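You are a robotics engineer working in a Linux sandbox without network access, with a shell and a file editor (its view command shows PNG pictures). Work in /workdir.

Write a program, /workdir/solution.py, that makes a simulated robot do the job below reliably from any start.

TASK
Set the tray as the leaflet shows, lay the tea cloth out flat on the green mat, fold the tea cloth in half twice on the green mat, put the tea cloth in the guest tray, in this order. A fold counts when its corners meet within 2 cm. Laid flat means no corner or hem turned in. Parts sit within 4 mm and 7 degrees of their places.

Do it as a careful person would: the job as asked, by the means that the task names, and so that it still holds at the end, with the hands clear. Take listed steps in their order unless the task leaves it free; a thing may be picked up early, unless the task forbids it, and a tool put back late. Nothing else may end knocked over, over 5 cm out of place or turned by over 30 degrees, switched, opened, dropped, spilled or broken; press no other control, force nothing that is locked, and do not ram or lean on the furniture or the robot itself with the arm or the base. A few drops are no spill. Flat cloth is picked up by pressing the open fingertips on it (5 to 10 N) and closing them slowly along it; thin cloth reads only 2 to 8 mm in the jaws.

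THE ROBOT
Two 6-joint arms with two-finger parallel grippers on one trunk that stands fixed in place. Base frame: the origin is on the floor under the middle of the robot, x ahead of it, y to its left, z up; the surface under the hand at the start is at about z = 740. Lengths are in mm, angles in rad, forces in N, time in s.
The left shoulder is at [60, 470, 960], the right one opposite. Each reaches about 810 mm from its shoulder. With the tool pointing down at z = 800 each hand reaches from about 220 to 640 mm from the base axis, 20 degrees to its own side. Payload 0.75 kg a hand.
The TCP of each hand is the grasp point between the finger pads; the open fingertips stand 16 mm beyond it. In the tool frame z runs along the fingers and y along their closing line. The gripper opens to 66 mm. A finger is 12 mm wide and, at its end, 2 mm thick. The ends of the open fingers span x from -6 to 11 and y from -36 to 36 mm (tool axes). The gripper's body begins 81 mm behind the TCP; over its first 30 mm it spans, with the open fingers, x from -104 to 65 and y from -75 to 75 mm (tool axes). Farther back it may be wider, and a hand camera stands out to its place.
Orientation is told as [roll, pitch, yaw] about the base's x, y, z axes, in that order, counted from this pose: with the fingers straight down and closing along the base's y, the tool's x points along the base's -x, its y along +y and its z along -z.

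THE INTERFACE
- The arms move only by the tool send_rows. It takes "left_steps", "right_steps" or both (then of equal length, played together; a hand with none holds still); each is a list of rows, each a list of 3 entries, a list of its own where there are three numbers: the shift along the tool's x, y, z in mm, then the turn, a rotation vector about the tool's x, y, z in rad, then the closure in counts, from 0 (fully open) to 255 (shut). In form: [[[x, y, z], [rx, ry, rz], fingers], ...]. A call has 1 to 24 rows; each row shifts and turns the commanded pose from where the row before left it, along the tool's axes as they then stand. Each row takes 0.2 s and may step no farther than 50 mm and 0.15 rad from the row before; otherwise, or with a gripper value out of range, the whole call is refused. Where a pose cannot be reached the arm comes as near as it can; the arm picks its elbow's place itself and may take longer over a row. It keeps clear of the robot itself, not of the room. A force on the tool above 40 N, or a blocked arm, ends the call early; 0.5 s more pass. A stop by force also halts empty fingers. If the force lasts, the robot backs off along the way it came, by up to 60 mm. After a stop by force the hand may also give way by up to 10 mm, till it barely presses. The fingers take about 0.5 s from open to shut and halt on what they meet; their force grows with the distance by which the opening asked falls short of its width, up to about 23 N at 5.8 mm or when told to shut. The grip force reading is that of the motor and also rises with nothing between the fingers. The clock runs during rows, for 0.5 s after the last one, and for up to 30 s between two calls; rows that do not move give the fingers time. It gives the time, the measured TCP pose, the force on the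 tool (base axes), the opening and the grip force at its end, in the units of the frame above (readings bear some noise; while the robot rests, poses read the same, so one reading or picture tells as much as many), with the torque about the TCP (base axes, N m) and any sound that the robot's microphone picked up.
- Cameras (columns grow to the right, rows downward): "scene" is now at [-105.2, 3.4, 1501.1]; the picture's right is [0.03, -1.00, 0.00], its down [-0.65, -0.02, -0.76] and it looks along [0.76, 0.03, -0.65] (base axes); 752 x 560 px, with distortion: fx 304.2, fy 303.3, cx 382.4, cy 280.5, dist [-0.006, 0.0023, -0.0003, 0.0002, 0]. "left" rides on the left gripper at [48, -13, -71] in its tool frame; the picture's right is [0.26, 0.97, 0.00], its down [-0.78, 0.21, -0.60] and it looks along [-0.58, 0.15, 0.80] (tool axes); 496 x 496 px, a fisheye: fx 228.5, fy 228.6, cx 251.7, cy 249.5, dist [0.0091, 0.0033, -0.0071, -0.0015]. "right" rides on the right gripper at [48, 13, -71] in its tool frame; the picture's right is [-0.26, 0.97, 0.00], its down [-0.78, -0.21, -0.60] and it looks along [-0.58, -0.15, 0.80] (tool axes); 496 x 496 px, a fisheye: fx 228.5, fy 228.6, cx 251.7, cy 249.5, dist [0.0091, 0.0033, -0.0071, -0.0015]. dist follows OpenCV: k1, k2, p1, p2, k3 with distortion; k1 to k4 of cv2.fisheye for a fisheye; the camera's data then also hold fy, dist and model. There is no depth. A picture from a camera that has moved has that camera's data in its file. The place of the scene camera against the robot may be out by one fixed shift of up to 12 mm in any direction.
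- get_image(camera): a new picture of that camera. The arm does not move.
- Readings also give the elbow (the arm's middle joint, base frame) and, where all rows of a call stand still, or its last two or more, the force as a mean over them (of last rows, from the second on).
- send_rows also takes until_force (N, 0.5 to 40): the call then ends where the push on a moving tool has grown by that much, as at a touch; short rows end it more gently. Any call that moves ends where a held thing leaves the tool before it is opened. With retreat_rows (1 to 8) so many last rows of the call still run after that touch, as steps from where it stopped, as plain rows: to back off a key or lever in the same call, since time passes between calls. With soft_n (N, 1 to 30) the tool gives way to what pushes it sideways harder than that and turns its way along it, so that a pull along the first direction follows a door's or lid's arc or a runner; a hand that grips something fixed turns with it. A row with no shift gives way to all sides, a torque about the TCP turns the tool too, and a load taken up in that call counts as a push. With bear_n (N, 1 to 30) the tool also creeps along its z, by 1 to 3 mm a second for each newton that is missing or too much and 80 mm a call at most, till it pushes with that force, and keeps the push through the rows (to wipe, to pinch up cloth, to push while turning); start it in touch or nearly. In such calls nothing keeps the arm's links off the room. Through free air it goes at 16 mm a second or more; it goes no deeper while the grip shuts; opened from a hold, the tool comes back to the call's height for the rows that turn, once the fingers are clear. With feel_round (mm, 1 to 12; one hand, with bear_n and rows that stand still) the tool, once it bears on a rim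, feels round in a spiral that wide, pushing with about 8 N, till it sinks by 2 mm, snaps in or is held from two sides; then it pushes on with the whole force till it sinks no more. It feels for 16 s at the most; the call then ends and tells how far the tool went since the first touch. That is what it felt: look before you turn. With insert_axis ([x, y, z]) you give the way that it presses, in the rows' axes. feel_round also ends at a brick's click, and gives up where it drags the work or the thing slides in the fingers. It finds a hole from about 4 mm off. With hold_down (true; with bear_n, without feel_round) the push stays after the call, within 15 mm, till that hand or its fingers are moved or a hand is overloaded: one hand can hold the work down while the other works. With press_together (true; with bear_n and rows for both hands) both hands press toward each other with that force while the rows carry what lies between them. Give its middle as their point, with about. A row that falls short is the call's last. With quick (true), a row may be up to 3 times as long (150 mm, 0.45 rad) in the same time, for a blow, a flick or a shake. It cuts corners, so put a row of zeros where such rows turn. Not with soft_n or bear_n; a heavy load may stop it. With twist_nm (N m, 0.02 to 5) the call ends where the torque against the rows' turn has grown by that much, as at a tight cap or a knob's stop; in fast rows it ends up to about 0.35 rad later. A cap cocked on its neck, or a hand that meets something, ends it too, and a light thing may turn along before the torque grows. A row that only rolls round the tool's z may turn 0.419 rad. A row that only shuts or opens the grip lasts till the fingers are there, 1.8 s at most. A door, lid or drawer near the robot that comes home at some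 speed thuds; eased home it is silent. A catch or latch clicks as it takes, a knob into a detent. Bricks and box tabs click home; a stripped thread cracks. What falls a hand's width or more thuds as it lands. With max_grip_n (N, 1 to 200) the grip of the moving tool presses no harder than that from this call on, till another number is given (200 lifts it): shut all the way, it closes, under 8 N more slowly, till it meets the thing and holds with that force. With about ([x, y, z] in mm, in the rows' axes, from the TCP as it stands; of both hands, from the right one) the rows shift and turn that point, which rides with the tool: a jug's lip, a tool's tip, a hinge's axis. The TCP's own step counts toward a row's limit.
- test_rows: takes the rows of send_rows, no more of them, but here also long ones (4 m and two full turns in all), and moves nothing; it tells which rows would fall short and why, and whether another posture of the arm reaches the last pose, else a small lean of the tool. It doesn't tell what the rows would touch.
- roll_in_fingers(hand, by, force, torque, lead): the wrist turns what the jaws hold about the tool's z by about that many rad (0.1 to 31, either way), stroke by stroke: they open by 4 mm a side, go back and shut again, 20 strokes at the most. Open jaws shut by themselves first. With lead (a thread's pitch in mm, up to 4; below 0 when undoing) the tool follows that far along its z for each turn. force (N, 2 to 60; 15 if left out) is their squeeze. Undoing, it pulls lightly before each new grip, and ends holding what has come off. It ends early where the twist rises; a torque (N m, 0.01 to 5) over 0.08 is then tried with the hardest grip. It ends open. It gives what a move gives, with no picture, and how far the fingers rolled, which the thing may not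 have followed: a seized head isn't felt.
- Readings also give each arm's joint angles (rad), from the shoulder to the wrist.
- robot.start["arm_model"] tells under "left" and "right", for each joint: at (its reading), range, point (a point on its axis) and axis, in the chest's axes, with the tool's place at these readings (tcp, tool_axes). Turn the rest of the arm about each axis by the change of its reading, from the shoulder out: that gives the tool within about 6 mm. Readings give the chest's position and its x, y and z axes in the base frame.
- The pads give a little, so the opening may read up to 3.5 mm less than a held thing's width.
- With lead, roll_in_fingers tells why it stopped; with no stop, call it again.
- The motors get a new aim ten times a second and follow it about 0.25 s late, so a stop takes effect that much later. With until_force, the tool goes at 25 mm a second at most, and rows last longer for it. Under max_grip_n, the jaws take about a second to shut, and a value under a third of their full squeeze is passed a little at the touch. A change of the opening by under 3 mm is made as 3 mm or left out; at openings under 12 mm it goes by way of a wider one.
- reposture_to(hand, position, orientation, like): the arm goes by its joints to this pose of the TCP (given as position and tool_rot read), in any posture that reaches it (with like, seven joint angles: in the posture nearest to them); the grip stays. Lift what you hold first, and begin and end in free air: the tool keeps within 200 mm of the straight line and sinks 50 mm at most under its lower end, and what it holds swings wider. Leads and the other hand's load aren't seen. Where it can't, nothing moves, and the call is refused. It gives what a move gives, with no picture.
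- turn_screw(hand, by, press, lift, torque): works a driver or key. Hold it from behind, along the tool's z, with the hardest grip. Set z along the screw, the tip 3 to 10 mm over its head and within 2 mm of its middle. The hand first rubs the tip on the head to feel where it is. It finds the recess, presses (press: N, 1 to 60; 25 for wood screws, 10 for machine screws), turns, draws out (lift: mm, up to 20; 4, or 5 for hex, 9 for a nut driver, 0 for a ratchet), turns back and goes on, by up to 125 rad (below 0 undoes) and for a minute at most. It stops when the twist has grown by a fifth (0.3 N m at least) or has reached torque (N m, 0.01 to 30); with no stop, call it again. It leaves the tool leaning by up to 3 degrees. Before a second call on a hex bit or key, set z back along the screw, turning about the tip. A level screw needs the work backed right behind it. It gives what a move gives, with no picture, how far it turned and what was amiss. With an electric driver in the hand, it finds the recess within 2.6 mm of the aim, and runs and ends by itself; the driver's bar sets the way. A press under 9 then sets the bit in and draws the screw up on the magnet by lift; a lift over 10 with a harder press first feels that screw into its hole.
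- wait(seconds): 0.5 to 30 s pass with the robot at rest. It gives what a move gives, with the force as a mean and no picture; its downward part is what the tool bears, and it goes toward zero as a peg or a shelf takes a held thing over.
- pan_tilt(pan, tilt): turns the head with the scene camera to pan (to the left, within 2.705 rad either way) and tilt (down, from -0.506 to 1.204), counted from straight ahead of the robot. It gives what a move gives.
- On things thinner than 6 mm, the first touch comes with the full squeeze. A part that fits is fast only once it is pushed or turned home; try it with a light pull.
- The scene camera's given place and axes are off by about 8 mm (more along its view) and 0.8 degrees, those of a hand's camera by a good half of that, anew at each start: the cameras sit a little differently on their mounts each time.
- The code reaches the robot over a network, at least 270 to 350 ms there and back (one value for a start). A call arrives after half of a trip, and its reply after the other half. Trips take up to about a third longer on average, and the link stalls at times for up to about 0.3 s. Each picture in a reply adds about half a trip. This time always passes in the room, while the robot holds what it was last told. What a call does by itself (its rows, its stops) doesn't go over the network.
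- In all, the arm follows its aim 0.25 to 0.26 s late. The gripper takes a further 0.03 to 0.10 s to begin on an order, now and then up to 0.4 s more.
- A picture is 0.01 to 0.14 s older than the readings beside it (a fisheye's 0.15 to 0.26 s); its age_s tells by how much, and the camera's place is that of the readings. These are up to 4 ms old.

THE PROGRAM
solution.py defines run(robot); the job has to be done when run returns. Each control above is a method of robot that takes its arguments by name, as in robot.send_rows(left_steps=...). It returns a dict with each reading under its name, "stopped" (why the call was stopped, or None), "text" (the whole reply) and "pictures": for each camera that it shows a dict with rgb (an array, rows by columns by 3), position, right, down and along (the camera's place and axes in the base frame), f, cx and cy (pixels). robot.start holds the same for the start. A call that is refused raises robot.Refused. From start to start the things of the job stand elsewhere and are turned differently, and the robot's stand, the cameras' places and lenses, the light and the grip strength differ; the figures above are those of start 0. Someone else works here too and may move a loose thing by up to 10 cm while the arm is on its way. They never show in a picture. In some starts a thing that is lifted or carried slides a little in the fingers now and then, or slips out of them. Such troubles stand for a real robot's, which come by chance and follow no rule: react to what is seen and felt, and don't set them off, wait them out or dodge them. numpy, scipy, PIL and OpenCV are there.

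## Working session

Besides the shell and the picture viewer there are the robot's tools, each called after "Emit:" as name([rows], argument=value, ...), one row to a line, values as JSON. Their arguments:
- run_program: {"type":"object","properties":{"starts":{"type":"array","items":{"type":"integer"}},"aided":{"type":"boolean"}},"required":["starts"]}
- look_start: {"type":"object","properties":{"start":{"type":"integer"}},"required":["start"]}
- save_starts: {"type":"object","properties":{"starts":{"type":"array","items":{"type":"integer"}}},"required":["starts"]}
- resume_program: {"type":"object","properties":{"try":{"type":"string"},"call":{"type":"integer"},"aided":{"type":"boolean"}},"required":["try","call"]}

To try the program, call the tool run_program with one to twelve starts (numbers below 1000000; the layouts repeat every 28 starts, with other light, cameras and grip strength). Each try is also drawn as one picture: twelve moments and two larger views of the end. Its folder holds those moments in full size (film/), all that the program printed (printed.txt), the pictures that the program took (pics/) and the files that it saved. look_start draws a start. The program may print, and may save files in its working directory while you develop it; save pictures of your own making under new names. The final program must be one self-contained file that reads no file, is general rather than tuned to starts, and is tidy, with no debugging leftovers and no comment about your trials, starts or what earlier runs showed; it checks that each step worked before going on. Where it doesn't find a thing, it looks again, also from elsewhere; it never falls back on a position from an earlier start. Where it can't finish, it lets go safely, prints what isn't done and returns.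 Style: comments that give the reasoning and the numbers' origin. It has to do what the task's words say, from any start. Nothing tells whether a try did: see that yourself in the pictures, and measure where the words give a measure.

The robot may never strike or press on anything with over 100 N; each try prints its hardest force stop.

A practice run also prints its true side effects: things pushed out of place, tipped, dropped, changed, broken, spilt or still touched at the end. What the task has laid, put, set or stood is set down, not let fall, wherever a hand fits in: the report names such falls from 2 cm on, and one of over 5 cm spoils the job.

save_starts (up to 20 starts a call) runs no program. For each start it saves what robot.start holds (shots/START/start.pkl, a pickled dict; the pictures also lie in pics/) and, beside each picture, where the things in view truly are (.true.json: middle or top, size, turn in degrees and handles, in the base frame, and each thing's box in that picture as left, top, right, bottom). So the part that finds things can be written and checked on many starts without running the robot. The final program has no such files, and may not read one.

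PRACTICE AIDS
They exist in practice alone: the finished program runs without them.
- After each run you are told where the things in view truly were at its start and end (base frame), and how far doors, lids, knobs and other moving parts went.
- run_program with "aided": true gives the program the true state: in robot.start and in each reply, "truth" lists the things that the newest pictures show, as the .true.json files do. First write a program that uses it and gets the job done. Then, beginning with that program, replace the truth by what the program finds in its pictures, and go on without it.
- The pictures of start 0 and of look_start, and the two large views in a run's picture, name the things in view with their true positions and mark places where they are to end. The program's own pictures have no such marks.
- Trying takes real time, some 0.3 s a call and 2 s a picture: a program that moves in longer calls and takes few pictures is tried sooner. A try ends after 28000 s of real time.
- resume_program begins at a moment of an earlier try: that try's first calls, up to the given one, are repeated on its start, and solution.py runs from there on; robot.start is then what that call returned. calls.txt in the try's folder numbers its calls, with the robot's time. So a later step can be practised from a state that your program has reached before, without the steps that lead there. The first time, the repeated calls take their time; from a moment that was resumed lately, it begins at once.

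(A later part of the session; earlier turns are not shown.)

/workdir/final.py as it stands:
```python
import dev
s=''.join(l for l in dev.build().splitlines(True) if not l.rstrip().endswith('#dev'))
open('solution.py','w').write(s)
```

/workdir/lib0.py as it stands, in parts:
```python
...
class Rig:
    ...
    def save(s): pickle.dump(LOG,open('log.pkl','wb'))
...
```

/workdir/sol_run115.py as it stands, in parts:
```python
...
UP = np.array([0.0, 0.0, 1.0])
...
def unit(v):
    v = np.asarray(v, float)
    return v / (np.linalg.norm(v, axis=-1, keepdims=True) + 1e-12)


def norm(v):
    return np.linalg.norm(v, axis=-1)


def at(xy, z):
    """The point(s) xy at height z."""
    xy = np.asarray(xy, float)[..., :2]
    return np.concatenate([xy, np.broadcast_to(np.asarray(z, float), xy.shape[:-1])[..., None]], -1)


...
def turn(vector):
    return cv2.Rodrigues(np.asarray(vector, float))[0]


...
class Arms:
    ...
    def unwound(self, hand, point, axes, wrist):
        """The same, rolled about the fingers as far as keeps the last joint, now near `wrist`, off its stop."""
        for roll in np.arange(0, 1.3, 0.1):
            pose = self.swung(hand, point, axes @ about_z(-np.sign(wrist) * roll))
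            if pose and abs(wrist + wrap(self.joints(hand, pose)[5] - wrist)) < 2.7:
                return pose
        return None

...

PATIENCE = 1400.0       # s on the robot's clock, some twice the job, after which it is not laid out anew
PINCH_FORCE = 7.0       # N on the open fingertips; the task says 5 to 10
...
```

Emit:
run_program(starts=[200,201,202,203,204,205,206,207,208,209], aided=false)

```text
start 200: the program ran to its end; ended at 898 s after 406 calls; force stops 1, the hardest at 40 N; side effects: none; picture: runs/115_start200/film.png
truly, at the start (base frame, mm): drip bowl middle [659.0, 155.0, 755.0], turned 97.0 degrees; tea mug middle [549.0, 311.0, 777.0], turned -140.0 degrees; tea infuser middle [487.0, 432.0, 764.0], turned -38.0 degrees; mug lid middle [682.0, 267.0, 754.0], turned -170.0 degrees; tea cloth middle [384.0, 255.0, 760.0], its own corners [[316.0, 343.0, 750.0], [305.0, 174.0, 749.0], [439.0, 161.0, 745.0], [472.0, 335.0, 745.0]], 32% lying open; green mat top [465.0, -70.0, 740.0], turned -90.0 degrees; tray top [413.0, -400.0, 746.0], turned -90.0 degrees; bamboo basket middle [385.0, 256.0, 755.0], turned -96.0 degrees; guest tray middle [460.0, -400.0, 748.0], turned -180.0 degrees
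truly, at the end (base frame, mm): drip bowl middle [560.0, -353.0, 761.0], turned 32.0 degrees; tea mug middle [558.0, -447.0, 783.0], turned 130.0 degrees; tea infuser middle [561.0, -446.0, 804.0], turned -140.0 degrees; mug lid middle [562.0, -446.0, 836.0], turned 102.0 degrees; tea cloth middle [391.0, -394.0, 751.0], its own corners [[450.0, -314.0, 748.0], [449.0, -316.0, 747.0], [453.0, -316.0, 753.0], [442.0, -308.0, 760.0]], 27% lying open; green mat top [465.0, -70.0, 740.0], turned -90.0 degrees; tray top [413.0, -400.0, 746.0], turned -90.0 degrees; guest tray middle [460.0, -400.0, 748.0], turned -180.0 degrees
trying again: a move was stopped in row 8 (right hand): the force on the tool passed its limit at 40 N (the readings are from after the stop)
done

start 201: the program ran to its end; ended at 958 s after 478 calls; force stops 0; side effects: none; picture: runs/115_start201/film.png
truly, at the start (base frame, mm): drip bowl middle [585.0, 190.0, 755.0], turned -100.0 degrees; tea mug middle [694.0, 234.0, 777.0], turned 73.0 degrees; tea infuser middle [677.0, 322.0, 764.0], turned 81.0 degrees; mug lid middle [451.0, 430.0, 754.0], turned 91.0 degrees; tea cloth middle [373.0, 207.0, 760.0], its own corners [[292.0, 282.0, 750.0], [309.0, 113.0, 749.0], [443.0, 122.0, 745.0], [447.0, 300.0, 745.0]], 32% lying open; green mat top [465.0, -70.0, 740.0], turned -90.0 degrees; tray top [413.0, -400.0, 746.0], turned -90.0 degrees; bamboo basket middle [374.0, 207.0, 755.0], turned -87.0 degrees; guest tray middle [460.0, -400.0, 748.0], turned 180.0 degrees
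truly, at the end (base frame, mm): drip bowl middle [559.0, -352.0, 761.0], turned -166.0 degrees; tea mug middle [559.0, -448.0, 783.0], turned -11.0 degrees; tea infuser middle [558.0, -447.0, 804.0], turned -11.0 degrees; mug lid middle [557.0, -447.0, 836.0], turned -8.0 degrees; tea cloth middle [398.0, -395.0, 751.0], its own corners [[465.0, -321.0, 753.0], [461.0, -323.0, 751.0], [460.0, -316.0, 757.0], [454.0, -305.0, 747.0]], 27% lying open; green mat top [465.0, -70.0, 740.0], turned -90.0 degrees; tray top [414.0, -399.0, 746.0], turned -90.0 degrees; guest tray middle [461.0, -399.0, 748.0], turned -180.0 degrees
trying again: a finger has met the tea mug's rim
done

start 202: the program ran to its end; ended at 1015 s after 476 calls; force stops 0; side effects: none; picture: runs/115_start202/film.png
truly, at the start (base frame, mm): drip bowl middle [599.0, 381.0, 755.0], turned -79.0 degrees; tea mug middle [684.0, 438.0, 777.0], turned -30.0 degrees; tea infuser middle [620.0, 255.0, 764.0], turned -86.0 degrees; mug lid middle [545.0, 245.0, 754.0], turned 177.0 degrees; tea cloth middle [382.0, 272.0, 760.0], its own corners [[328.0, 369.0, 750.0], [292.0, 203.0, 749.0], [423.0, 171.0, 745.0], [481.0, 338.0, 745.0]], 32% lying open; green mat top [465.0, 30.0, 740.0], turned -90.0 degrees; tray top [413.0, -300.0, 746.0], turned -90.0 degrees; bamboo basket middle [383.0, 272.0, 755.0], turned -105.0 degrees; guest tray middle [460.0, -300.0, 748.0], turned 180.0 degrees
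truly, at the end (base frame, mm): drip bowl middle [560.0, -252.0, 761.0], turned -154.0 degrees; tea mug middle [558.0, -349.0, 783.0], turned -127.0 degrees; tea infuser middle [559.0, -348.0, 804.0], turned -158.0 degrees; mug lid middle [559.0, -348.0, 836.0], turned 108.0 degrees; tea cloth middle [402.0, -298.0, 751.0], its own corners [[476.0, -226.0, 752.0], [474.0, -229.0, 750.0], [472.0, -233.0, 756.0], [460.0, -214.0, 749.0]], 27% lying open; green mat top [465.0, 30.0, 740.0], turned -90.0 degrees; tray top [413.0, -300.0, 746.0], turned -90.0 degrees; red tin middle [410.0, -970.0, 750.0], turned -90.0 degrees; bamboo basket middle [393.0, 300.0, 755.0], turned -103.0 degrees
trying again: a finger has met the tea mug's rim
trying again: a finger has met the tea infuser's rim
trying again: a move was stopped in row 6 (left hand): the held thing left the tool
done

start 203: the program ran to its end; ended at 928 s after 432 calls; force stops 0; side effects: none; picture: runs/115_start203/film.png
truly, at the start (base frame, mm): drip bowl middle [593.0, 142.0, 755.0], turned 101.0 degrees; tea mug middle [664.0, 329.0, 777.0], turned -117.0 degrees; tea infuser middle [692.0, 202.0, 764.0], turned -79.0 degrees; mug lid middle [588.0, 232.0, 754.0], turned 9.0 degrees; tea cloth middle [436.0, 280.0, 760.0], its own corners [[367.0, 367.0, 750.0], [358.0, 197.0, 749.0], [493.0, 186.0, 745.0], [523.0, 361.0, 745.0]], 32% lying open; green mat top [515.0, -70.0, 740.0], turned -90.0 degrees; tray top [463.0, -400.0, 746.0], turned -90.0 degrees; bamboo basket middle [437.0, 280.0, 755.0], turned -95.0 degrees; guest tray middle [510.0, -400.0, 748.0], turned 180.0 degrees
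truly, at the end (base frame, mm): drip bowl middle [611.0, -351.0, 761.0], turned 37.0 degrees; tea mug middle [609.0, -448.0, 783.0], turned 154.0 degrees; tea infuser middle [609.0, -447.0, 804.0], turned -165.0 degrees; mug lid middle [608.0, -447.0, 836.0], turned -75.0 degrees; tea cloth middle [443.0, -394.0, 752.0], its own corners [[506.0, -318.0, 756.0], [506.0, -319.0, 749.0], [507.0, -316.0, 759.0], [498.0, -304.0, 757.0]], 28% lying open; green mat top [515.0, -70.0, 740.0], turned -90.0 degrees; tray top [463.0, -400.0, 746.0], turned -90.0 degrees; guest tray middle [510.0, -400.0, 748.0], turned 180.0 degrees
trying again: the fold line could not be pinched evenly
done

start 204: the program ran to its end; ended at 1452 s after 627 calls; force stops 0; side effects: none; picture: runs/115_start204/film.png
truly, at the start (base frame, mm): drip bowl middle [688.0, 400.0, 755.0], turned 149.0 degrees; tea mug middle [639.0, 197.0, 777.0], turned -136.0 degrees; tea infuser middle [722.0, 298.0, 764.0], turned -75.0 degrees; mug lid middle [509.0, 396.0, 754.0], turned -118.0 degrees; tea cloth middle [381.0, 159.0, 760.0], its own corners [[287.0, 217.0, 750.0], [337.0, 55.0, 749.0], [467.0, 91.0, 745.0], [435.0, 266.0, 745.0]], 32% lying open; green mat top [465.0, -70.0, 740.0], turned -90.0 degrees; tray top [413.0, -400.0, 746.0], turned -90.0 degrees; bamboo basket middle [382.0, 160.0, 755.0], turned -75.0 degrees
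truly, at the end (base frame, mm): drip bowl middle [558.0, -351.0, 761.0], turned 51.0 degrees; tea mug middle [558.0, -447.0, 783.0], turned 144.0 degrees; tea infuser middle [559.0, -446.0, 804.0], turned -166.0 degrees; mug lid middle [560.0, -447.0, 836.0], turned 146.0 degrees; tea cloth middle [370.0, -146.0, 750.0], its own corners [[475.0, -200.0, 743.0], [475.0, -253.0, 742.0], [397.0, -16.0, 741.0], [346.0, -12.0, 741.0]], 39% lying open; green mat top [465.0, -70.0, 740.0], turned -90.0 degrees; tray top [413.0, -400.0, 746.0], turned -90.0 degrees; guest tray middle [460.0, -400.0, 748.0], turned -180.0 degrees
trying again: the tea cloth is not folded neatly
trying again: the tea cloth can't be lifted from where it is held
giving up: the tea cloth would not lie flat
not done: laying out, folding and stowing the tea cloth

start 205: the program ran to its end; ended at 898 s after 415 calls; force stops 0; side effects: none; picture: runs/115_start205/film.png
truly, at the start (base frame, mm): drip bowl middle [527.0, 368.0, 755.0], turned 4.0 degrees; tea mug middle [691.0, 249.0, 777.0], turned 165.0 degrees; tea infuser middle [640.0, 360.0, 764.0], turned 148.0 degrees; mug lid middle [521.0, 492.0, 754.0], turned 139.0 degrees; tea cloth middle [377.0, 328.0, 760.0], its own corners [[296.0, 403.0, 750.0], [313.0, 234.0, 749.0], [448.0, 244.0, 745.0], [450.0, 422.0, 745.0]], 33% lying open; green mat top [465.0, 30.0, 740.0], turned -90.0 degrees; tray top [413.0, -300.0, 746.0], turned -90.0 degrees; bamboo basket middle [378.0, 328.0, 755.0], turned -86.0 degrees; guest tray middle [460.0, -300.0, 748.0], turned 180.0 degrees
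truly, at the end (base frame, mm): drip bowl middle [560.0, -252.0, 761.0], turned -68.0 degrees; tea mug middle [560.0, -348.0, 783.0], turned 86.0 degrees; tea infuser middle [561.0, -350.0, 804.0], turned 64.0 degrees; mug lid middle [560.0, -351.0, 836.0], turned 42.0 degrees; tea cloth middle [390.0, -297.0, 752.0], its own corners [[454.0, -213.0, 756.0], [427.0, -197.0, 758.0], [445.0, -221.0, 750.0], [446.0, -221.0, 748.0]], 27% lying open; green mat top [465.0, 30.0, 740.0], turned -90.0 degrees; tray top [413.0, -300.0, 746.0], turned -90.0 degrees; bamboo basket middle [378.0, 328.0, 755.0], turned -86.0 degrees; red tin middle [410.0, -970.0, 750.0], turned -90.0 degrees
done

start 206: the program ran to its end; ended at 1000 s after 470 calls; force stops 0; side effects: none; picture: runs/115_start206/film.png
truly, at the start (base frame, mm): drip bowl middle [519.0, 468.0, 755.0], turned -16.0 degrees; tea mug middle [593.0, 157.0, 777.0], turned -140.0 degrees; tea infuser middle [597.0, 364.0, 764.0], turned 37.0 degrees; mug lid middle [761.0, 400.0, 754.0], turned -138.0 degrees; tea cloth middle [400.0, 280.0, 760.0], its own corners [[373.0, 387.0, 750.0], [295.0, 236.0, 749.0], [413.0, 171.0, 745.0], [512.0, 318.0, 745.0]], 32% lying open; green mat top [465.0, 30.0, 740.0], turned -90.0 degrees; tray top [413.0, -300.0, 746.0], turned -90.0 degrees; bamboo basket middle [401.0, 280.0, 755.0], turned -119.0 degrees; guest tray middle [460.0, -300.0, 748.0], turned -180.0 degrees
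truly, at the end (base frame, mm): drip bowl middle [559.0, -251.0, 761.0], turned -100.0 degrees; tea mug middle [559.0, -348.0, 783.0], turned 156.0 degrees; tea infuser middle [560.0, -346.0, 804.0], turned -43.0 degrees; mug lid middle [560.0, -345.0, 836.0], turned 154.0 degrees; tea cloth middle [404.0, -302.0, 750.0], its own corners [[474.0, -238.0, 749.0], [477.0, -244.0, 747.0], [475.0, -225.0, 750.0], [474.0, -220.0, 747.0]], 29% lying open; green mat top [465.0, 30.0, 740.0], turned -90.0 degrees; tray top [413.0, -300.0, 746.0], turned -90.0 degrees; red tin middle [410.0, -970.0, 750.0], turned -90.0 degrees; bamboo basket middle [418.0, 307.0, 755.0], turned -119.0 degrees
trying again: a finger has met the tea mug's rim
trying again: a finger has met the tea mug's rim
done

start 207: the program ran to its end; ended at 1641 s after 678 calls; force stops 0; side effects: none; picture: runs/115_start207/film.png
truly, at the start (base frame, mm): drip bowl middle [724.0, 343.0, 755.0], turned 81.0 degrees; tea mug middle [667.0, 259.0, 777.0], turned -24.0 degrees; tea infuser middle [547.0, 242.0, 764.0], turned 86.0 degrees; mug lid middle [548.0, 343.0, 754.0], turned -177.0 degrees; tea cloth middle [393.0, 219.0, 760.0], its own corners [[330.0, 310.0, 750.0], [310.0, 142.0, 749.0], [444.0, 122.0, 745.0], [485.0, 295.0, 745.0]], 32% lying open; green mat top [465.0, -70.0, 740.0], turned -90.0 degrees; tray top [413.0, -400.0, 746.0], turned -90.0 degrees; bamboo basket middle [394.0, 220.0, 755.0], turned -99.0 degrees
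truly, at the end (base frame, mm): drip bowl middle [560.0, -352.0, 761.0], turned 53.0 degrees; tea mug middle [560.0, -448.0, 783.0], turned -121.0 degrees; tea infuser middle [562.0, -448.0, 804.0], turned 5.0 degrees; mug lid middle [562.0, -448.0, 836.0], turned 92.0 degrees; tea cloth middle [396.0, -397.0, 752.0], its own corners [[456.0, -319.0, 757.0], [441.0, -327.0, 755.0], [463.0, -330.0, 775.0], [445.0, -337.0, 767.0]], 27% lying open; green mat top [465.0, -70.0, 740.0], turned -90.0 degrees; tray top [413.0, -400.0, 746.0], turned -90.0 degrees; guest tray middle [460.0, -400.0, 748.0], turned -180.0 degrees
trying again: a move was stopped in row 9 (left hand): the held thing left the tool
trying again: there is no room to grip the hems' corners
done

start 208: the program ran to its end; ended at 1075 s after 485 calls; force stops 0; side effects: none; picture: runs/115_start208/film.png
truly, at the start (base frame, mm): drip bowl middle [565.0, 144.0, 755.0], turned -19.0 degrees; tea mug middle [646.0, 233.0, 777.0], turned 179.0 degrees; tea infuser middle [653.0, 365.0, 764.0], turned 67.0 degrees; mug lid middle [536.0, 233.0, 754.0], turned 150.0 degrees; tea cloth middle [372.0, 201.0, 760.0], its own corners [[291.0, 276.0, 750.0], [309.0, 107.0, 749.0], [444.0, 118.0, 745.0], [445.0, 295.0, 745.0]], 32% lying open; green mat top [465.0, -70.0, 740.0], turned -90.0 degrees; tray top [413.0, -400.0, 746.0], turned -90.0 degrees; bamboo basket middle [373.0, 202.0, 755.0], turned -86.0 degrees
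truly, at the end (base frame, mm): drip bowl middle [560.0, -351.0, 761.0], turned -82.0 degrees; tea mug middle [562.0, -448.0, 783.0], turned 96.0 degrees; tea infuser middle [561.0, -447.0, 804.0], turned -29.0 degrees; mug lid middle [562.0, -447.0, 836.0], turned 67.0 degrees; tea cloth middle [406.0, -402.0, 751.0], its own corners [[480.0, -340.0, 749.0], [474.0, -336.0, 749.0], [483.0, -333.0, 755.0], [465.0, -318.0, 756.0]], 27% lying open; green mat top [465.0, -70.0, 740.0], turned -90.0 degrees; tray top [414.0, -400.0, 746.0], turned -90.0 degrees; guest tray middle [461.0, -400.0, 748.0], turned 180.0 degrees
done

start 209: the program ran to its end; ended at 1059 s after 496 calls; force stops 0; side effects: none; picture: runs/115_start209/film.png
truly, at the start (base frame, mm): drip bowl middle [574.0, 241.0, 755.0], turned -98.0 degrees; tea mug middle [583.0, 157.0, 777.0], turned 78.0 degrees; tea infuser middle [700.0, 277.0, 764.0], turned 127.0 degrees; mug lid middle [551.0, 337.0, 754.0], turned -94.0 degrees; tea cloth middle [378.0, 234.0, 760.0], its own corners [[297.0, 309.0, 750.0], [314.0, 140.0, 749.0], [449.0, 150.0, 745.0], [452.0, 327.0, 745.0]], 32% lying open; green mat top [465.0, -70.0, 740.0], turned -90.0 degrees; tray top [413.0, -400.0, 746.0], turned -90.0 degrees; bamboo basket middle [379.0, 234.0, 755.0], turned -86.0 degrees
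truly, at the end (base frame, mm): drip bowl middle [559.0, -353.0, 761.0], turned -151.0 degrees; tea mug middle [559.0, -448.0, 783.0], turned 1.0 degrees; tea infuser middle [558.0, -447.0, 804.0], turned 38.0 degrees; mug lid middle [558.0, -448.0, 836.0], turned 175.0 degrees; tea cloth middle [393.0, -400.0, 752.0], its own corners [[453.0, -314.0, 752.0], [454.0, -320.0, 749.0], [456.0, -328.0, 761.0], [442.0, -315.0, 754.0]], 26% lying open; green mat top [465.0, -70.0, 740.0], turned -90.0 degrees; tray top [413.0, -400.0, 746.0], turned -90.0 degrees; guest tray middle [460.0, -400.0, 748.0], turned -180.0 degrees
done
```

```bash
cd /workdir && python3 - <<'E'
import numpy as np, itertools
C={200:[[450,-314,748],[449,-316,747],[453,-316,753],[442,-308,760]],
201:[[465,-321,753],[461,-323,751],[460,-316,757],[454,-305,747]],
202:[[476,-226,752],[474,-229,750],[472,-233,756],[460,-214,749]],
203:[[506,-318,756],[506,-319,749],[507,-316,759],[498,-304,757]],
205:[[454,-213,756],[427,-197,758],[445,-221,750],[446,-221,748]],
206:[[474,-238,749],[477,-244,747],[475,-225,750],[474,-220,747]],
207:[[456,-319,757],[441,-327,755],[463,-330,775],[445,-337,767]],
208:[[480,-340,749],[474,-336,749],[483,-333,755],[465,-318,756]],
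209:[[453,-314,752],[454,-320,749],[456,-328,761],[442,-315,754]]}
for k,c in C.items():
    c=np.array(c,float)
    d={(i,j):(np.linalg.norm(c[i]-c[j]),np.linalg.norm((c[i]-c[j])[:2])) for i,j in itertools.combinations(range(4),2)}
    print(k,"max3d %.1f max2d %.1f"%(max(v[0] for v in d.values()),max(v[1] for v in d.values())), "adjacent", [round(d[p][0],1) for p in ((0,1),(1,2),(2,3),(0,3))])
E
cmp solution.py sol_run115.py; for s in 204 207; do echo == $s; cat runs/115_start$s/printed.txt | head -20; done
```

```text
200 max3d 16.8 max2d 13.6 adjacent [np.float64(2.4), np.float64(7.2), np.float64(15.3), np.float64(15.6)]
201 max3d 20.3 max2d 19.4 adjacent [np.float64(4.9), np.float64(9.3), np.float64(16.0), np.float64(20.3)]
202 max3d 23.5 max2d 22.5 adjacent [np.float64(4.1), np.float64(7.5), np.float64(23.5), np.float64(20.2)]
203 max3d 18.8 max2d 17.0 adjacent [np.float64(7.1), np.float64(10.5), np.float64(15.1), np.float64(16.2)]
205 max3d 32.2 max2d 31.4 adjacent [np.float64(31.4), np.float64(31.0), np.float64(2.2), np.float64(13.9)]
206 max3d 24.2 max2d 24.2 adjacent [np.float64(7.0), np.float64(19.3), np.float64(5.9), np.float64(18.1)]
207 max3d 29.9 max2d 22.2 adjacent [np.float64(17.1), np.float64(29.9), np.float64(20.9), np.float64(23.3)]
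208 max3d 27.5 max2d 26.6 adjacent [np.float64(7.2), np.float64(11.2), np.float64(23.5), np.float64(27.5)]
209 max3d 20.3 max2d 19.1 adjacent [np.float64(6.8), np.float64(14.6), np.float64(20.3), np.float64(11.2)]
== 204
trying again: the tea cloth is not folded neatly
trying again: the tea cloth can't be lifted from where it is held
giving up: the tea cloth would not lie flat
not done: laying out, folding and stowing the tea cloth
== 207
trying again: a move was stopped in row 9 (left hand): the held thing left the tool
trying again: there is no room to grip the hems' corners
done
```

View /workdir/runs/115_start200/film.png

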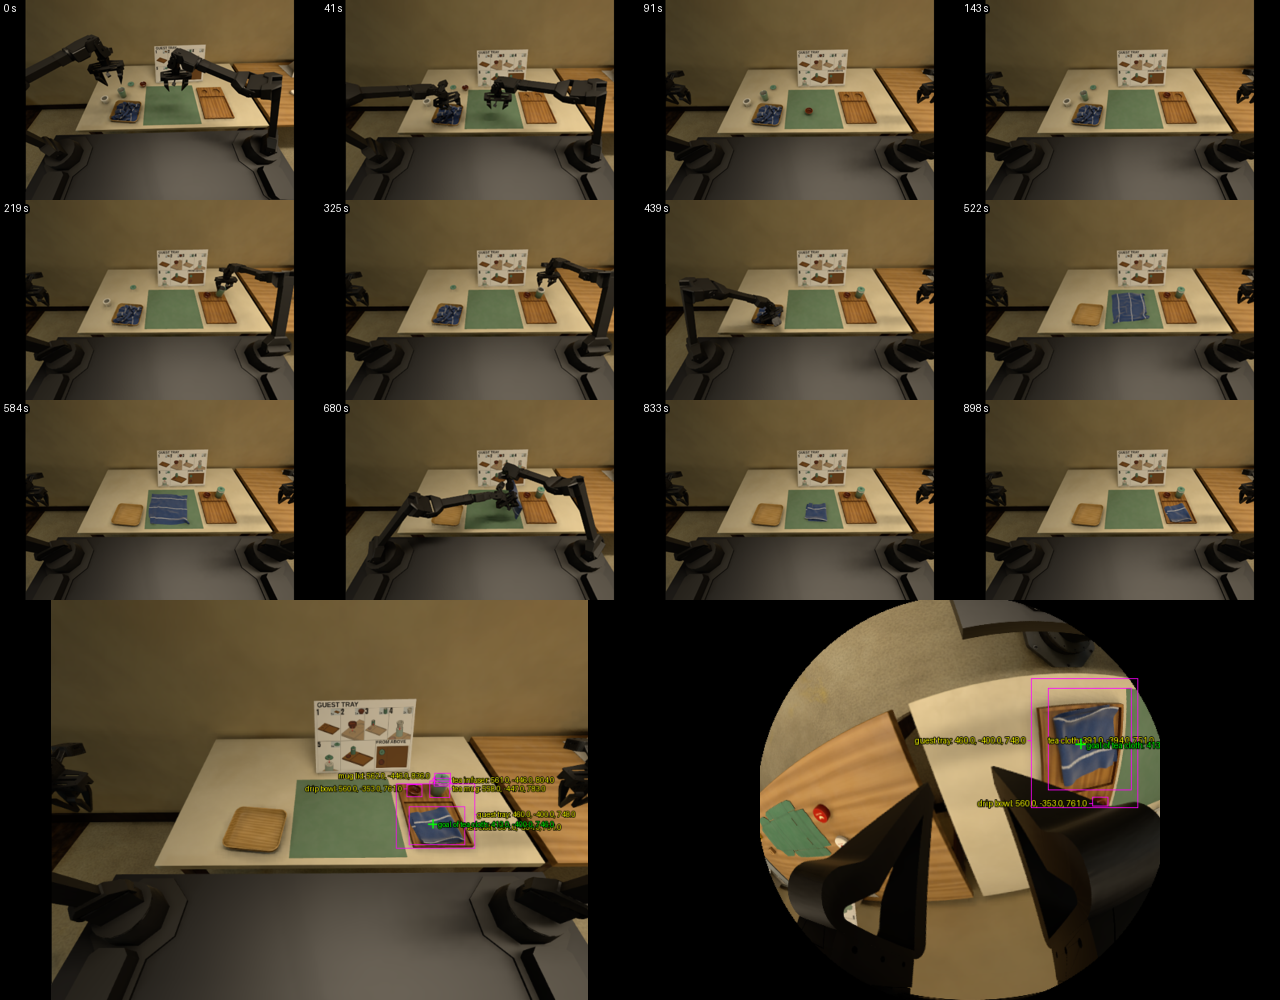

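View /workdir/runs/115_start204/film.png

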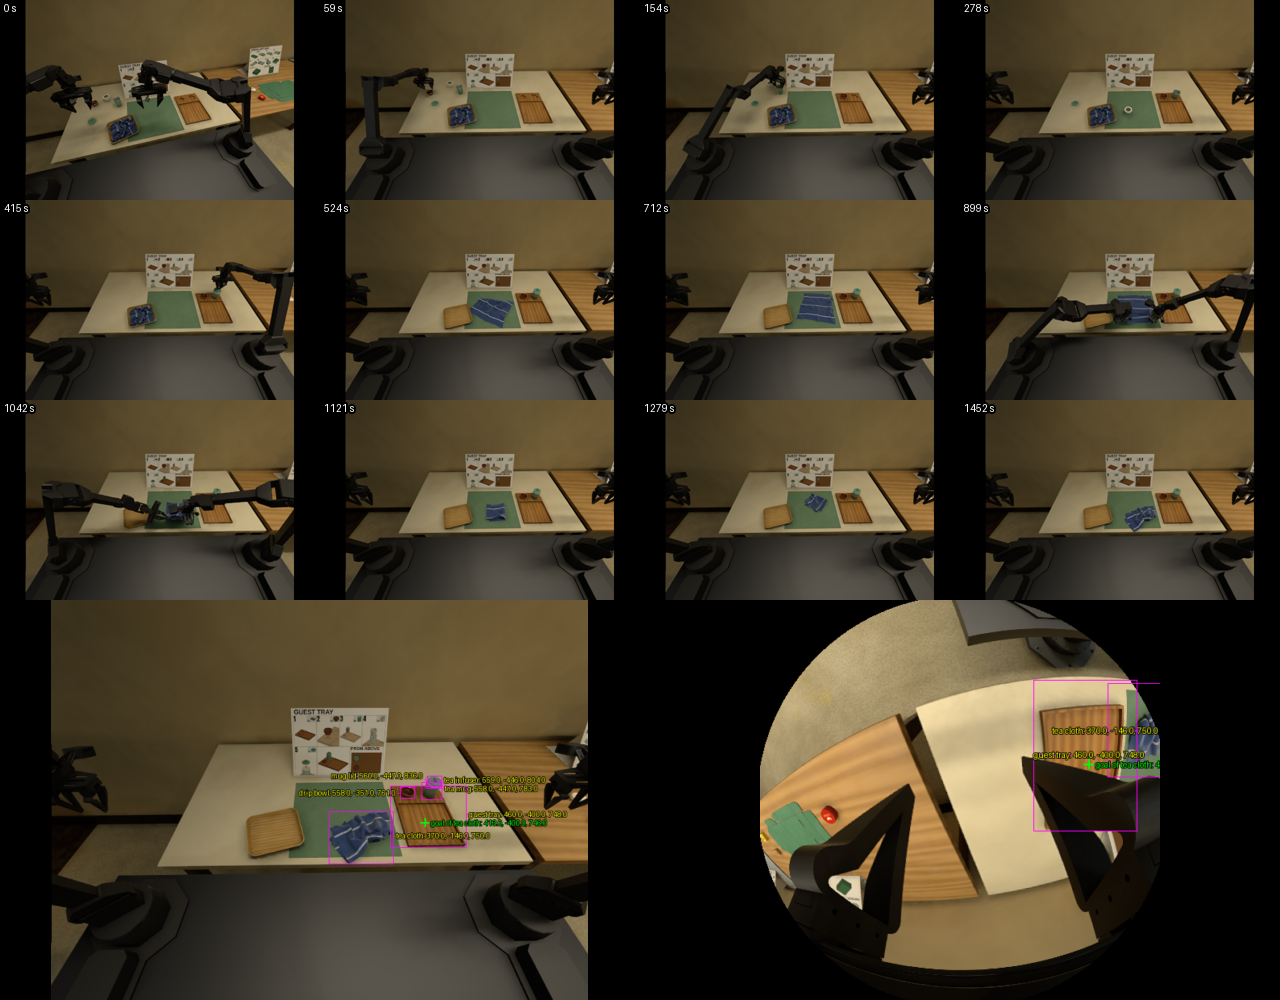

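```bash
cd /workdir && for s in 200 201 202 203 204 205 206 207 208 209; do d=runs/115_start$s; echo $s $(stat -c %y $d/pics/$(ls $d/pics | head -1) | cut -c12-19) $(stat -c %y $d/film.png | cut -c12-19); done; python3 - <<'E'
from PIL import Image, ImageDraw
S=[201,202,203,205,206,207,208,209]
im=Image.new('RGB',(4*420,2*330))
for n,s in enumerate(S):
    f=Image.open(f'runs/115_start{s}/film.png').convert('RGB')
    c=f.crop((300,735,510,900)).resize((420,330),Image.LANCZOS)
    ImageDraw.Draw(c).text((4,4),str(s),fill='white')
    im.paste(c,((n%4)*420,(n//4)*330))
im.save('ends115.png')
E
grep -n "least_squares" solution.py src/*.py; awk 'length>135{print FILENAME": "FNR": "$0}' src/*.py | grep -v "#dev" | cut -c1-220
```

```text
200 00:00:00 00:00:00
201 00:00:00 00:00:00
202 00:00:00 00:00:00
203 00:00:00 00:00:00
204 00:00:00 00:00:00
205 00:00:00 00:00:00
206 00:00:00 00:00:00
207 00:00:00 00:00:00
208 00:00:00 00:00:00
209 00:00:00 00:00:00
solution.py:7:from scipy.optimize import least_squares
src/10_geometry.py:7:from scipy.optimize import least_squares
src/80_cloth.py: 238:             return [arms.unwound(hand, point + at(out * way, rise), turn(righted * unit(np.cross(UP, axes[:, 2]))) @ axes, arms.q[hand][5])
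```

View /workdir/ends115.png

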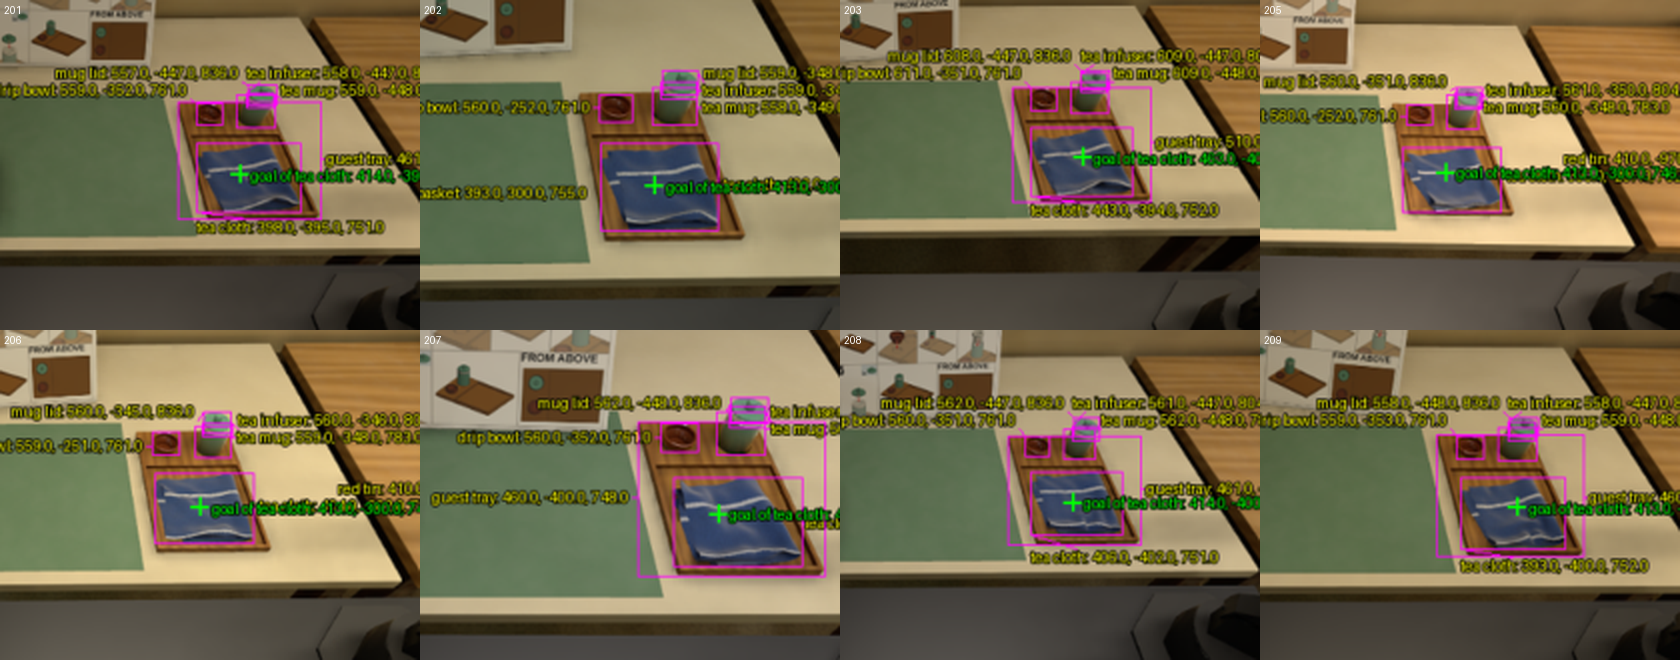

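```bash
cd /workdir && s=$(grep -n "^HEMS_INSET\|^PAGE" solution.py | head -1 | cut -d: -f1); sed -n "$((s-25)),\$p" solution.py | sed -n '1,260p'
```

```text
            options += [(3 * norm(shift) + SIDE[hand] * start[1] / 100, {hand: (start, 1.1 * shift)}) for hand in HANDS]
        return any(self.stroke({hand: [start, start + way] for hand, (start, way) in strokes.items()})
                   for _, strokes in sorted(options, key=lambda option: -option[0]))


# ----------------------------------------------------------------- folding
# The place of a strip (the cloth folded once) has its x from the crease to the hems.

LOWEST_LEAN = 0.73      # leaning further, a gripper's body would meet the table
FOLD_GRIP = 49.0        # the cloth buckles in steps of a sixth of 100 mm; this takes three of them
FOLD_INSET = 17.0       # from an edge to the middle of the 12 mm wide fingertips
TAB = 16.0              # what such a pinch leaves between the fingertips and the crease
STRIP_X = 475.0         # as far as the right hand reaches with the strip's far end
FOOT_X = 450.0          # as near as the strip's far end may come while the wrists stay off the trunk
CREASE_TILT = {"left": 0.2, "right": 0.55}      # keeps the grippers apart along the crease
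# How the hanging halves come down: the fingertips' way ahead of the crease's place, their way
# aside and their height, the crease's twist, and the lean of the left and the right hand.
# The hems touch down first, and the rest follows a taut hanging curve.
LAY = np.array([[175, -15, 175, 0, 1.0, 0.35], [175, -15, 152, 0, 1.0, 0.35], [146, -15, 137, 0, 1.0, 0.35],
                [116, -15, 123, 0, 1.0, 0.35], [88, -15, 106, 0, 0.92, 0.3], [62, -12, 87, 0, 0.82, 0.2],
                [46, -6, 70, 0, 0.75, 0.1], [34, 0, 50, 0, 0.7, 0.0]])
# The left hand raises the crease's near end: its shift in the strip's axes, its lean and its turn.
RAISE = (((5, 6, 30), 0.85, 0.1), ((36, 25, 92), 1.0, 0.2))
DRAWN_IN = np.array([-20.0, -3.0])      # how the hems' corners follow that
SPIKE_GRIP = (19.0, 20.0)               # they are gripped so far up the end's edge, and so deep
HEMS_INSET = 56.0                       # from the strip's middle to the right hand's fingertips
# Radii on which the fingertips swing round the second crease: half a side less the grip's depth,
# and a little less on the way, where the cloth bends over its own weight.
PAGE = np.array([118, 116, 113, 111, 112, 115, 118])


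def on_crease(lean, over):
    """The left hand's axes at a strip's crease, in the strip's axes, with the cloth turned over by that angle."""
    return about_y(-lean) @ tool_axes(np.pi / 2 + over)


def on_hems(lean, over):
    """The same for the right hand at the strip's end."""
    lean = np.pi / 2 - (np.pi / 2 - lean) * np.cos(over)    # it stays above the cloth, whichever face is up
    return turn([-over, 0, 0]) @ tool_axes(np.pi + 0.05, lean, np.pi / 2 + 0.05)


class Folding(Spreading):
    bias = dict.fromkeys(HANDS, 0.0)    # how far beyond the middle the fold line is pinched

    # ---- the first fold
    # Carried corner to corner, so stiff a cloth buckles into a Z. So the hands pinch the fold line
    # itself and lift it: both halves then hang side by side, equally long, and are laid down together.

    def fold_line(self, tips):
        """The pinches at the middles of the two side hems, whose ends are tips[hand], near one first."""
        poses = {}
        for hand, (near, far) in tips.items():
            inward = left_of(unit(far - near)) * -SIDE[hand]
            poses[hand] = self.touching(hand, (near + far) / 2 + FOLD_INSET * inward, bearing(inward), FOLD_GRIP)
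        if not all(poses.values()):
            raise Trouble("there is no room to pinch the fold line")
        return poses

    def see_tips(self, view, ends, within):
        """Those corners anew, from a hand's own camera: the outline's ends along their hem."""
        tips = []
        for end, other in zip(ends, ends[::-1]):
            shape = Shape.seen(view, end, 130.0, scale=0.5, least_area=800)
            corner = shape and shape.nearest(end, within)
            if not corner:
                raise Trouble("a corner of the tea cloth is not where it was")
            way = unit(end - other)
            tips.append(corner.point + way * ((shape.outmost(way, corner.point, 9) - corner.point) @ way))
        return np.array(tips)

    def pinch_fold_line(self, shape):
        """Pinch the middles of both side hems. Returns the poses."""
        arms = self.arms
        tips = np.array([corner.tip for corner in shape.square()])
        tips = {"left": tips[[3, 2]], "right": tips[[0, 1]]}
        self.come_over({hand: arms.swung(hand, point + 120 * UP, axes)
                        for hand, (point, axes) in self.fold_line(tips).items()}, FULL_OPEN)
        arms.grip(HANDS, [FULL_OPEN])
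        views = {hand: arms.look(hand) for hand in HANDS}
        tips = {hand: self.see_tips(views[hand], ends, 25) for hand, ends in tips.items()}
        poses = self.fold_line({hand: ends + self.bias[hand] * unit(ends[1] - ends[0]) for hand, ends in tips.items()})
        for hand, (point, axes) in poses.items():      # the hem is seldom quite straight
            near = Shape.seen(views[hand], point, 130.0, scale=0.5, least_area=800)
            if near:
                poses[hand] = at(near.inside(point[:2], heading(yaw_of(axes)), FOLD_INSET), point[2]), axes
        # A pinch that has taken one step of the cloth too many reads over 8 mm.
        if not self.pinch(poses, FOLD_GRIP, 48.0, within=1.8) and max(arms.opening.values()) < 5:
            # If the crease has formed a step beside the middle, one half looks some 25 mm the longer.
            arms.grip(HANDS, [0])
            drawn = {hand: self.see_tips(arms.look(hand), ends + 0.1 * (ends[::-1] - ends), 35) for hand, ends in tips.items()}
            longer = {hand: np.diff(norm(ends - arms.pose(hand)[0][:2]))[0] for hand, ends in drawn.items()}
            if max(map(abs, longer.values())) < 15:
                return poses
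            self.bias = {hand: 3.0 * np.sign(longer[hand]) * (abs(longer[hand]) >= 15) for hand in HANDS}
        self.bear_down(poses, PINCH_FORCE - 1)
        arms.glide(HANDS, np.linspace(14, FULL_OPEN, 9))
        raise Trouble("the fold line could not be pinched evenly")

    def hanging(self, place, span, stations):
        """The hands' paths with the fold line; the stations are like those of LAY."""
        paths = {hand: [] for hand in HANDS}
        for ahead, aside, height, twist, *leans in stations:
            middle = np.r_[world(place, [TAB - HALF / 2 + ahead, aside]), place[2] + twist]
            for hand, lean, over in zip(HANDS, leans, (0.0, np.pi)):
                tilt = CREASE_TILT[hand] * min(leans[0] / 0.7, 1)
                axes = about_z(middle[2]) @ turn([tilt, 0, 0]) @ on_crease(lean, over)
                point = at(world(middle, [0, -SIDE[hand] * span / 2]), TABLE + height)
                paths[hand].append(self.arms.swung(hand, point, axes))
        return paths

    def first_fold(self, shape):
        """Fold the flat cloth into a strip that points at the robot. The left hand keeps hold of the
        crease's near end. Returns the strip's place."""
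        arms, place = self.arms, self.strip_place()
        *middle, angle, span = Pair(arms, self.room, self.pinch_fold_line(shape)).start
        # Straight up first, so that both halves are drawn in alike.
        lifted = np.r_[local(place, middle) + [HALF / 2 - TAB, 0], 165, wrap(angle + np.pi / 2 - place[2]), 0, 0]
        arms.move(self.hanging(place, span, [lifted]), 14)
        # The hands lean early and turn late: so they pass each other.
        shares = (np.arange(1, 7)[:, None] / 6) ** np.array([1, 1, 1, 1.5, 0.35, 0.45])
        arms.move(self.hanging(place, span, lifted + shares * (LAY[0] - lifted)), STEADY)
        arms.grip(HANDS, [0] * 3)       # the swinging dies away
        arms.move(self.hanging(place, span, LAY[1:]), 10)
        if not all(map(arms.holds, HANDS)):
            raise Trouble("the fold line has slipped from a hand")
        # By now the halves cling to each other, and the far hand is at the end of its reach.
        arms.grip(["right"], [32.0])
        arms.shift(["right"], lambda axes: (16 * UP, [0, -25, 50], [0, -130, 110]), 14)
        arms.park(["right"])
        point = at(world(place, [TAB - HALF / 2 + 16, -span / 2]), TABLE + 18)
        arms.move({"left": self.leaning("left", point, lambda lean: about_z(place[2]) @ on_crease(lean, 0.0), LOWEST_LEAN)}, 10)
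        return place

    def strip_place(self):
        """Where the strip is laid: with its hems toward the tray, and room for the left hand beside the basket."""
        low, high = self.free_width()
        y = max(np.clip(high - 160, -130, -100), min(low + 82, -60))
        far = self.free_depth(y - 120, y + 75)[1]
        leaflet_gap = 8 * (far < self.mat[0] + MAT_SIZE[0] / 2 - 1)
        return np.array([min(STRIP_X, far - leaflet_gap - HALF), y, -np.pi / 2])

    def leaning(self, hand, point, axes_at, lean):
        """The pose at point with as much of that lean as there is room for."""
        for lean in np.arange(lean, -0.01, -0.08):
            pose = self.arms.unwound(hand, point, axes_at(lean), -SIDE[hand])
            if self.fits(hand, pose, 14.0):
                return pose
        raise Trouble("the %s hand can't reach where the cloth has to go" % hand)

    # ---- the second fold
    # Two layers that hang free splay apart, and a pinch from above often misses the lower one. So the
    # hands take the strip's near end by its faces and turn it over like a page, while the far end
    # stays on the mat.

    def take_corners(self, place):
        """The left hand raises the crease's end over the strip. The end's edge then stands as a straight
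        spike on the hems' corners, and the right hand shuts sideways on both of them."""
        arms, axes = self.arms, about_z(place[2])
        point = arms.pose("left")[0]
        arms.move({"left": [self.leaning("left", point + axes @ way, lambda lean: axes @ on_crease(lean, over), lean)
                            for way, lean, over in RAISE]}, SLOW)
        tip, along = world(place, np.array([HALF / 2, -HALF]) + DRAWN_IN), axes[:, 1]
        held = tool_axes(place[2] + np.pi / 2 + 0.25, 0.7)      # turned so that its body clears the tray
        for deeper in (0.0, 7.0, 14.0):
            tip = self.see_spike(place, tip[:2], held)
            deeper += 5.0 * (tip[2] < TABLE + 3.5)      # a tip that rests on the mat gives way as the jaws shut
            edge = unit(arms.pose("left")[0] - FOLD_INSET * along - tip)
            grip = tip + SPIKE_GRIP[0] * edge + (SPIKE_GRIP[1] + deeper) * along
            path = [arms.swung("right", grip - back * along + rise * UP, held)
                    for back, rise in ((42 + deeper, 14), (36 + deeper, 2), (0, 0))]
            if not all(pose and self.room.clearance(pose, FULL_OPEN, ["deck", "tray"]) > 2 for pose in path):
                raise Trouble("there is no room to grip the hems' corners")
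            arms.move({"right": path}, SLOW, FULL_OPEN)
            arms.glide(["right"], np.linspace(FULL_OPEN, 14, 6)[1:])
            arms.grip(["right"], [0, 0])
            if arms.opening["right"] > 2.05:        # one layer alone reads under 2 mm
                return
            arms.glide(["right"], np.linspace(14, FULL_OPEN, 6))
            arms.move({"right": path[1::-1]}, SLOW)
        raise Trouble("the hems' corners could not be gripped together")

    def see_spike(self, place, near, axes):
        """The spike's tip. It may hang clear of the mat, so two lines of sight are crossed: from above and from behind."""
        arms, sights = self.arms, []
        for offset, held in (([75, 45, 0], tool_axes(yaw_of(axes), 0.1)), ([15, -15, 0], axes)):
            hover = at(near, TABLE + 60) + about_z(place[2]) @ offset
            self.come_over({"right": arms.swung("right", hover, held)}, FULL_OPEN)
            arms.grip(["right"], [FULL_OPEN])
            view = arms.look("right")
            shape = Shape.seen(view, near, 160.0, TABLE + 3, 0.5, 500)
            if shape is None:
                raise Trouble("the hems' corners are not to be seen")
            spot = at(shape.outmost(heading(place[2] - 1.0), near, 50), shape.z)
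            sights.append((spot, (view.position - spot) / (view.position - spot)[2]))
        (first, first_way), (spot, way) = sights
        rise = (first - spot) @ (way - first_way) / norm(way - first_way) ** 2
        rise = np.clip(rise, -1, 30)
        return (first + rise * first_way + spot + rise * way) / 2

    def page(self, foot, span, stations, slack):
        """The hands' paths with the strip's end. foot is the place of the other end. A station is the
        fingertips' distance from that, their height, and the angle by which the end has turned over.
        The crease's side hangs slacker than the hems'; the left hand goes so much farther out."""
        paths, axes = {hand: [] for hand in HANDS}, about_z(foot[2])
        for distance, height, angle in stations:
            left, right = at(world(foot, [[HEMS_INSET - span, -distance], [HEMS_INSET, -distance]]), TABLE + height)
            left += slack * axes @ [0, -np.cos(angle), np.sin(angle)]
            # The left wrist's range ends short of the half turn.
            paths["left"].append(self.leaning("left", left, lambda lean: axes @ on_crease(lean, min(angle, 2.65)),
                                              LOWEST_LEAN + 0.35 * np.sin(angle)))
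            paths["right"].append(self.leaning("right", right, lambda lean: axes @ on_hems(lean, angle), LOWEST_LEAN))
        return paths

    def second_fold(self, place):
        arms = self.arms
        self.take_corners(place)
        # Lifting draws the far end in to where the hands reach it, and clear of the tray.
        span = norm(arms.pose("left")[0] - arms.pose("right")[0]) - 2
        foot = np.r_[world(place, [0, HALF]), place[2]]
        goal = np.array([max(FOOT_X, self.mat[0] - MAT_SIZE[0] / 2 + HALF + 15), place[1] + 18, place[2]])
        up = self.page(foot, span, [(270, 80, 0.5)], 0.0), self.page(goal, span, [(175, 110, 0.9), (170, 145, 1.3)], 18.0)
        arms.move({hand: up[0][hand] + up[1][hand] for hand in HANDS}, SLOW)
        foot = self.see_foot(goal)
        angles = np.array([0.0, 0.22, 0.44, 0.6, 0.78, 0.89, 1.0]) * np.pi / 2
        stations = np.c_[HALF - 5 - PAGE * np.sin(angles), 10 + (PAGE - 10) * np.cos(angles), np.pi / 2 + angles]
        arms.move(self.page(foot, span, stations, 10.0), SLOW)
        if not all(map(arms.holds, HANDS)):
            raise Trouble("the strip's end has slipped from a hand")
        self.slip_off("left")
        self.slip_off("right", heading(foot[2]))

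    def see_foot(self, foot):
        """The place of the strip's far end, which lies about at foot. The grippers hide its
        corners, so the place is fitted to what shows of its two sides and its end."""
        self.arms.grip(HANDS, [0])
        shape = Shape.seen(self.arms.look("scene"), foot[:2], 340.0, least_area=3000)
        if shape is None:
            raise Trouble("the strip's far end is not to be seen")
        normals = left_of(unit(np.roll(shape.outline, 3, 0) - np.roll(shape.outline, -3, 0)))
        beside = shape.view.colours(at(shape.outline + 6 * normals, TABLE))
        free = (is_mat(beside) | is_table(beside)) & (beside[:, 1] > 60)
        points, normals = shape.outline[free], normals[free]
        fit, spread = foot.copy(), np.array([30, 30, 0.03])
        for gate in (80, 40, 15, 6, 4, 4):
            outward = heading(fit[2] + np.array([0, 0.5, 1]) * np.pi)
            edge = (normals @ outward.T).argmax(1)
            misses = ((points - fit[:2]) * outward[edge]).sum(1) - np.array([HALF / 2, 0, HALF / 2])[edge]
            flat = local(fit, points)[:, 1] > -max(gate, 60)    # beyond 60 mm the strip leaves the mat
            weights = (((normals * outward[edge]).sum(1) > 0.85) & flat & (abs(misses) < gate)) / 3.0 ** 2
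            levers = np.c_[outward[edge], (left_of(points - fit[:2]) * outward[edge]).sum(1)] * spread
            fit += spread * np.linalg.solve(levers.T * weights @ levers + np.eye(3),
                                            levers.T * weights @ misses - (fit - foot) / spread)
        return fit


# ------------------------------------------------- the cloth from start to end
# A packet's place has its x from the second crease to the open edges.

PACKET_TOP = 4.0                    # four layers under a fingertip
```

```bash
cd /workdir && ls runs | grep "^11[34]" | tr '\n' ' '; echo; for d in $(ls -d runs/114_* | head -3); do echo == $d; tail -40 $d/printed.txt | cut -c1-200; done
```

```text
113_start140 113_start142 113_start145 113_start147 113_start149 113_start151 113_start153 113_start155 113_start159 113_start161 113_start163 113_start165 114_start168 114_start170 114_start173 114_start175 114_start177 114_start179 114_start181 114_start183 114_start187 114_start189 114_start191 114_start193 
== runs/114_start168
== runs/114_start170
== runs/114_start173
```

```bash
cd /workdir && python3 - <<'E'
def sub(p,a,b):
    s=open(p).read(); assert s.count(a)==1,(p,a,s.count(a)); open(p,'w').write(s.replace(a,b))
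sub('src/10_geometry.py',"from scipy.optimize import least_squares\n","")
sub('src/80_cloth.py',"PATIENCE = 1400.0","PATIENCE = 2000.0")
sub('src/80_cloth.py',"            return [arms.unwound(hand, point + at(out * way, rise), turn(righted * unit(np.cross(UP, axes[:, 2]))) @ axes, arms.q[hand][5])",
"            return [arms.unwound(hand, point + at(out * way, rise),\n                                 turn(righted * unit(np.cross(UP, axes[:, 2]))) @ axes, arms.q[hand][5])")
E
python3 final.py; diff sol_run115.py solution.py; python3 undef.py solution.py | grep -v "unused local"; python3 -c "import solution; print(solution.run)"
ls runs/115_start203/film | tr '\n' ' '
python3 - <<'E'
from PIL import Image, ImageDraw
import glob
im=Image.new('RGB',(6*280,4*190))
for r,s in enumerate([200,203,201,209]):
    fs=sorted(f for f in glob.glob(f'/workdir/runs/115_start{s}/film/*') if f.endswith(('.png','.jpg')))[6:12]
    for c,f in enumerate(fs):
        p=Image.open(f).convert('RGB'); w,h=p.size
        q=p.crop((int(.3*w),int(.36*h),int(.76*w),int(.76*h))).resize((280,190),Image.LANCZOS)
        ImageDraw.Draw(q).text((3,3),f"{s} {f.split('/')[-1]}",fill='white'); im.paste(q,(c*280,r*190))
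im.save('/workdir/flat115.png')
E
```

```text
7d6
< from scipy.optimize import least_squares
1611c1610
< PATIENCE = 1400.0       # s on the robot's clock, some twice the job, after which it is not laid out anew
---
> PATIENCE = 2000.0       # s on the robot's clock, some twice the job, after which it is not laid out anew
1844c1843,1844
<             return [arms.unwound(hand, point + at(out * way, rise), turn(righted * unit(np.cross(UP, axes[:, 2]))) @ axes, arms.q[hand][5])
---
>             return [arms.unwound(hand, point + at(out * way, rise),
>                                  turn(righted * unit(np.cross(UP, axes[:, 2]))) @ axes, arms.q[hand][5])
unused top ['camera_mount', 'run']
unused methods []
long []
<function run at 0x7f3748762fc0>
00_0s.png 01_40s.png 02_89s.png 03_142s.png 04_221s.png 05_312s.png 06_429s.png 07_518s.png 08_586s.png 09_675s.png 10_852s.png 11_928s.png 
```

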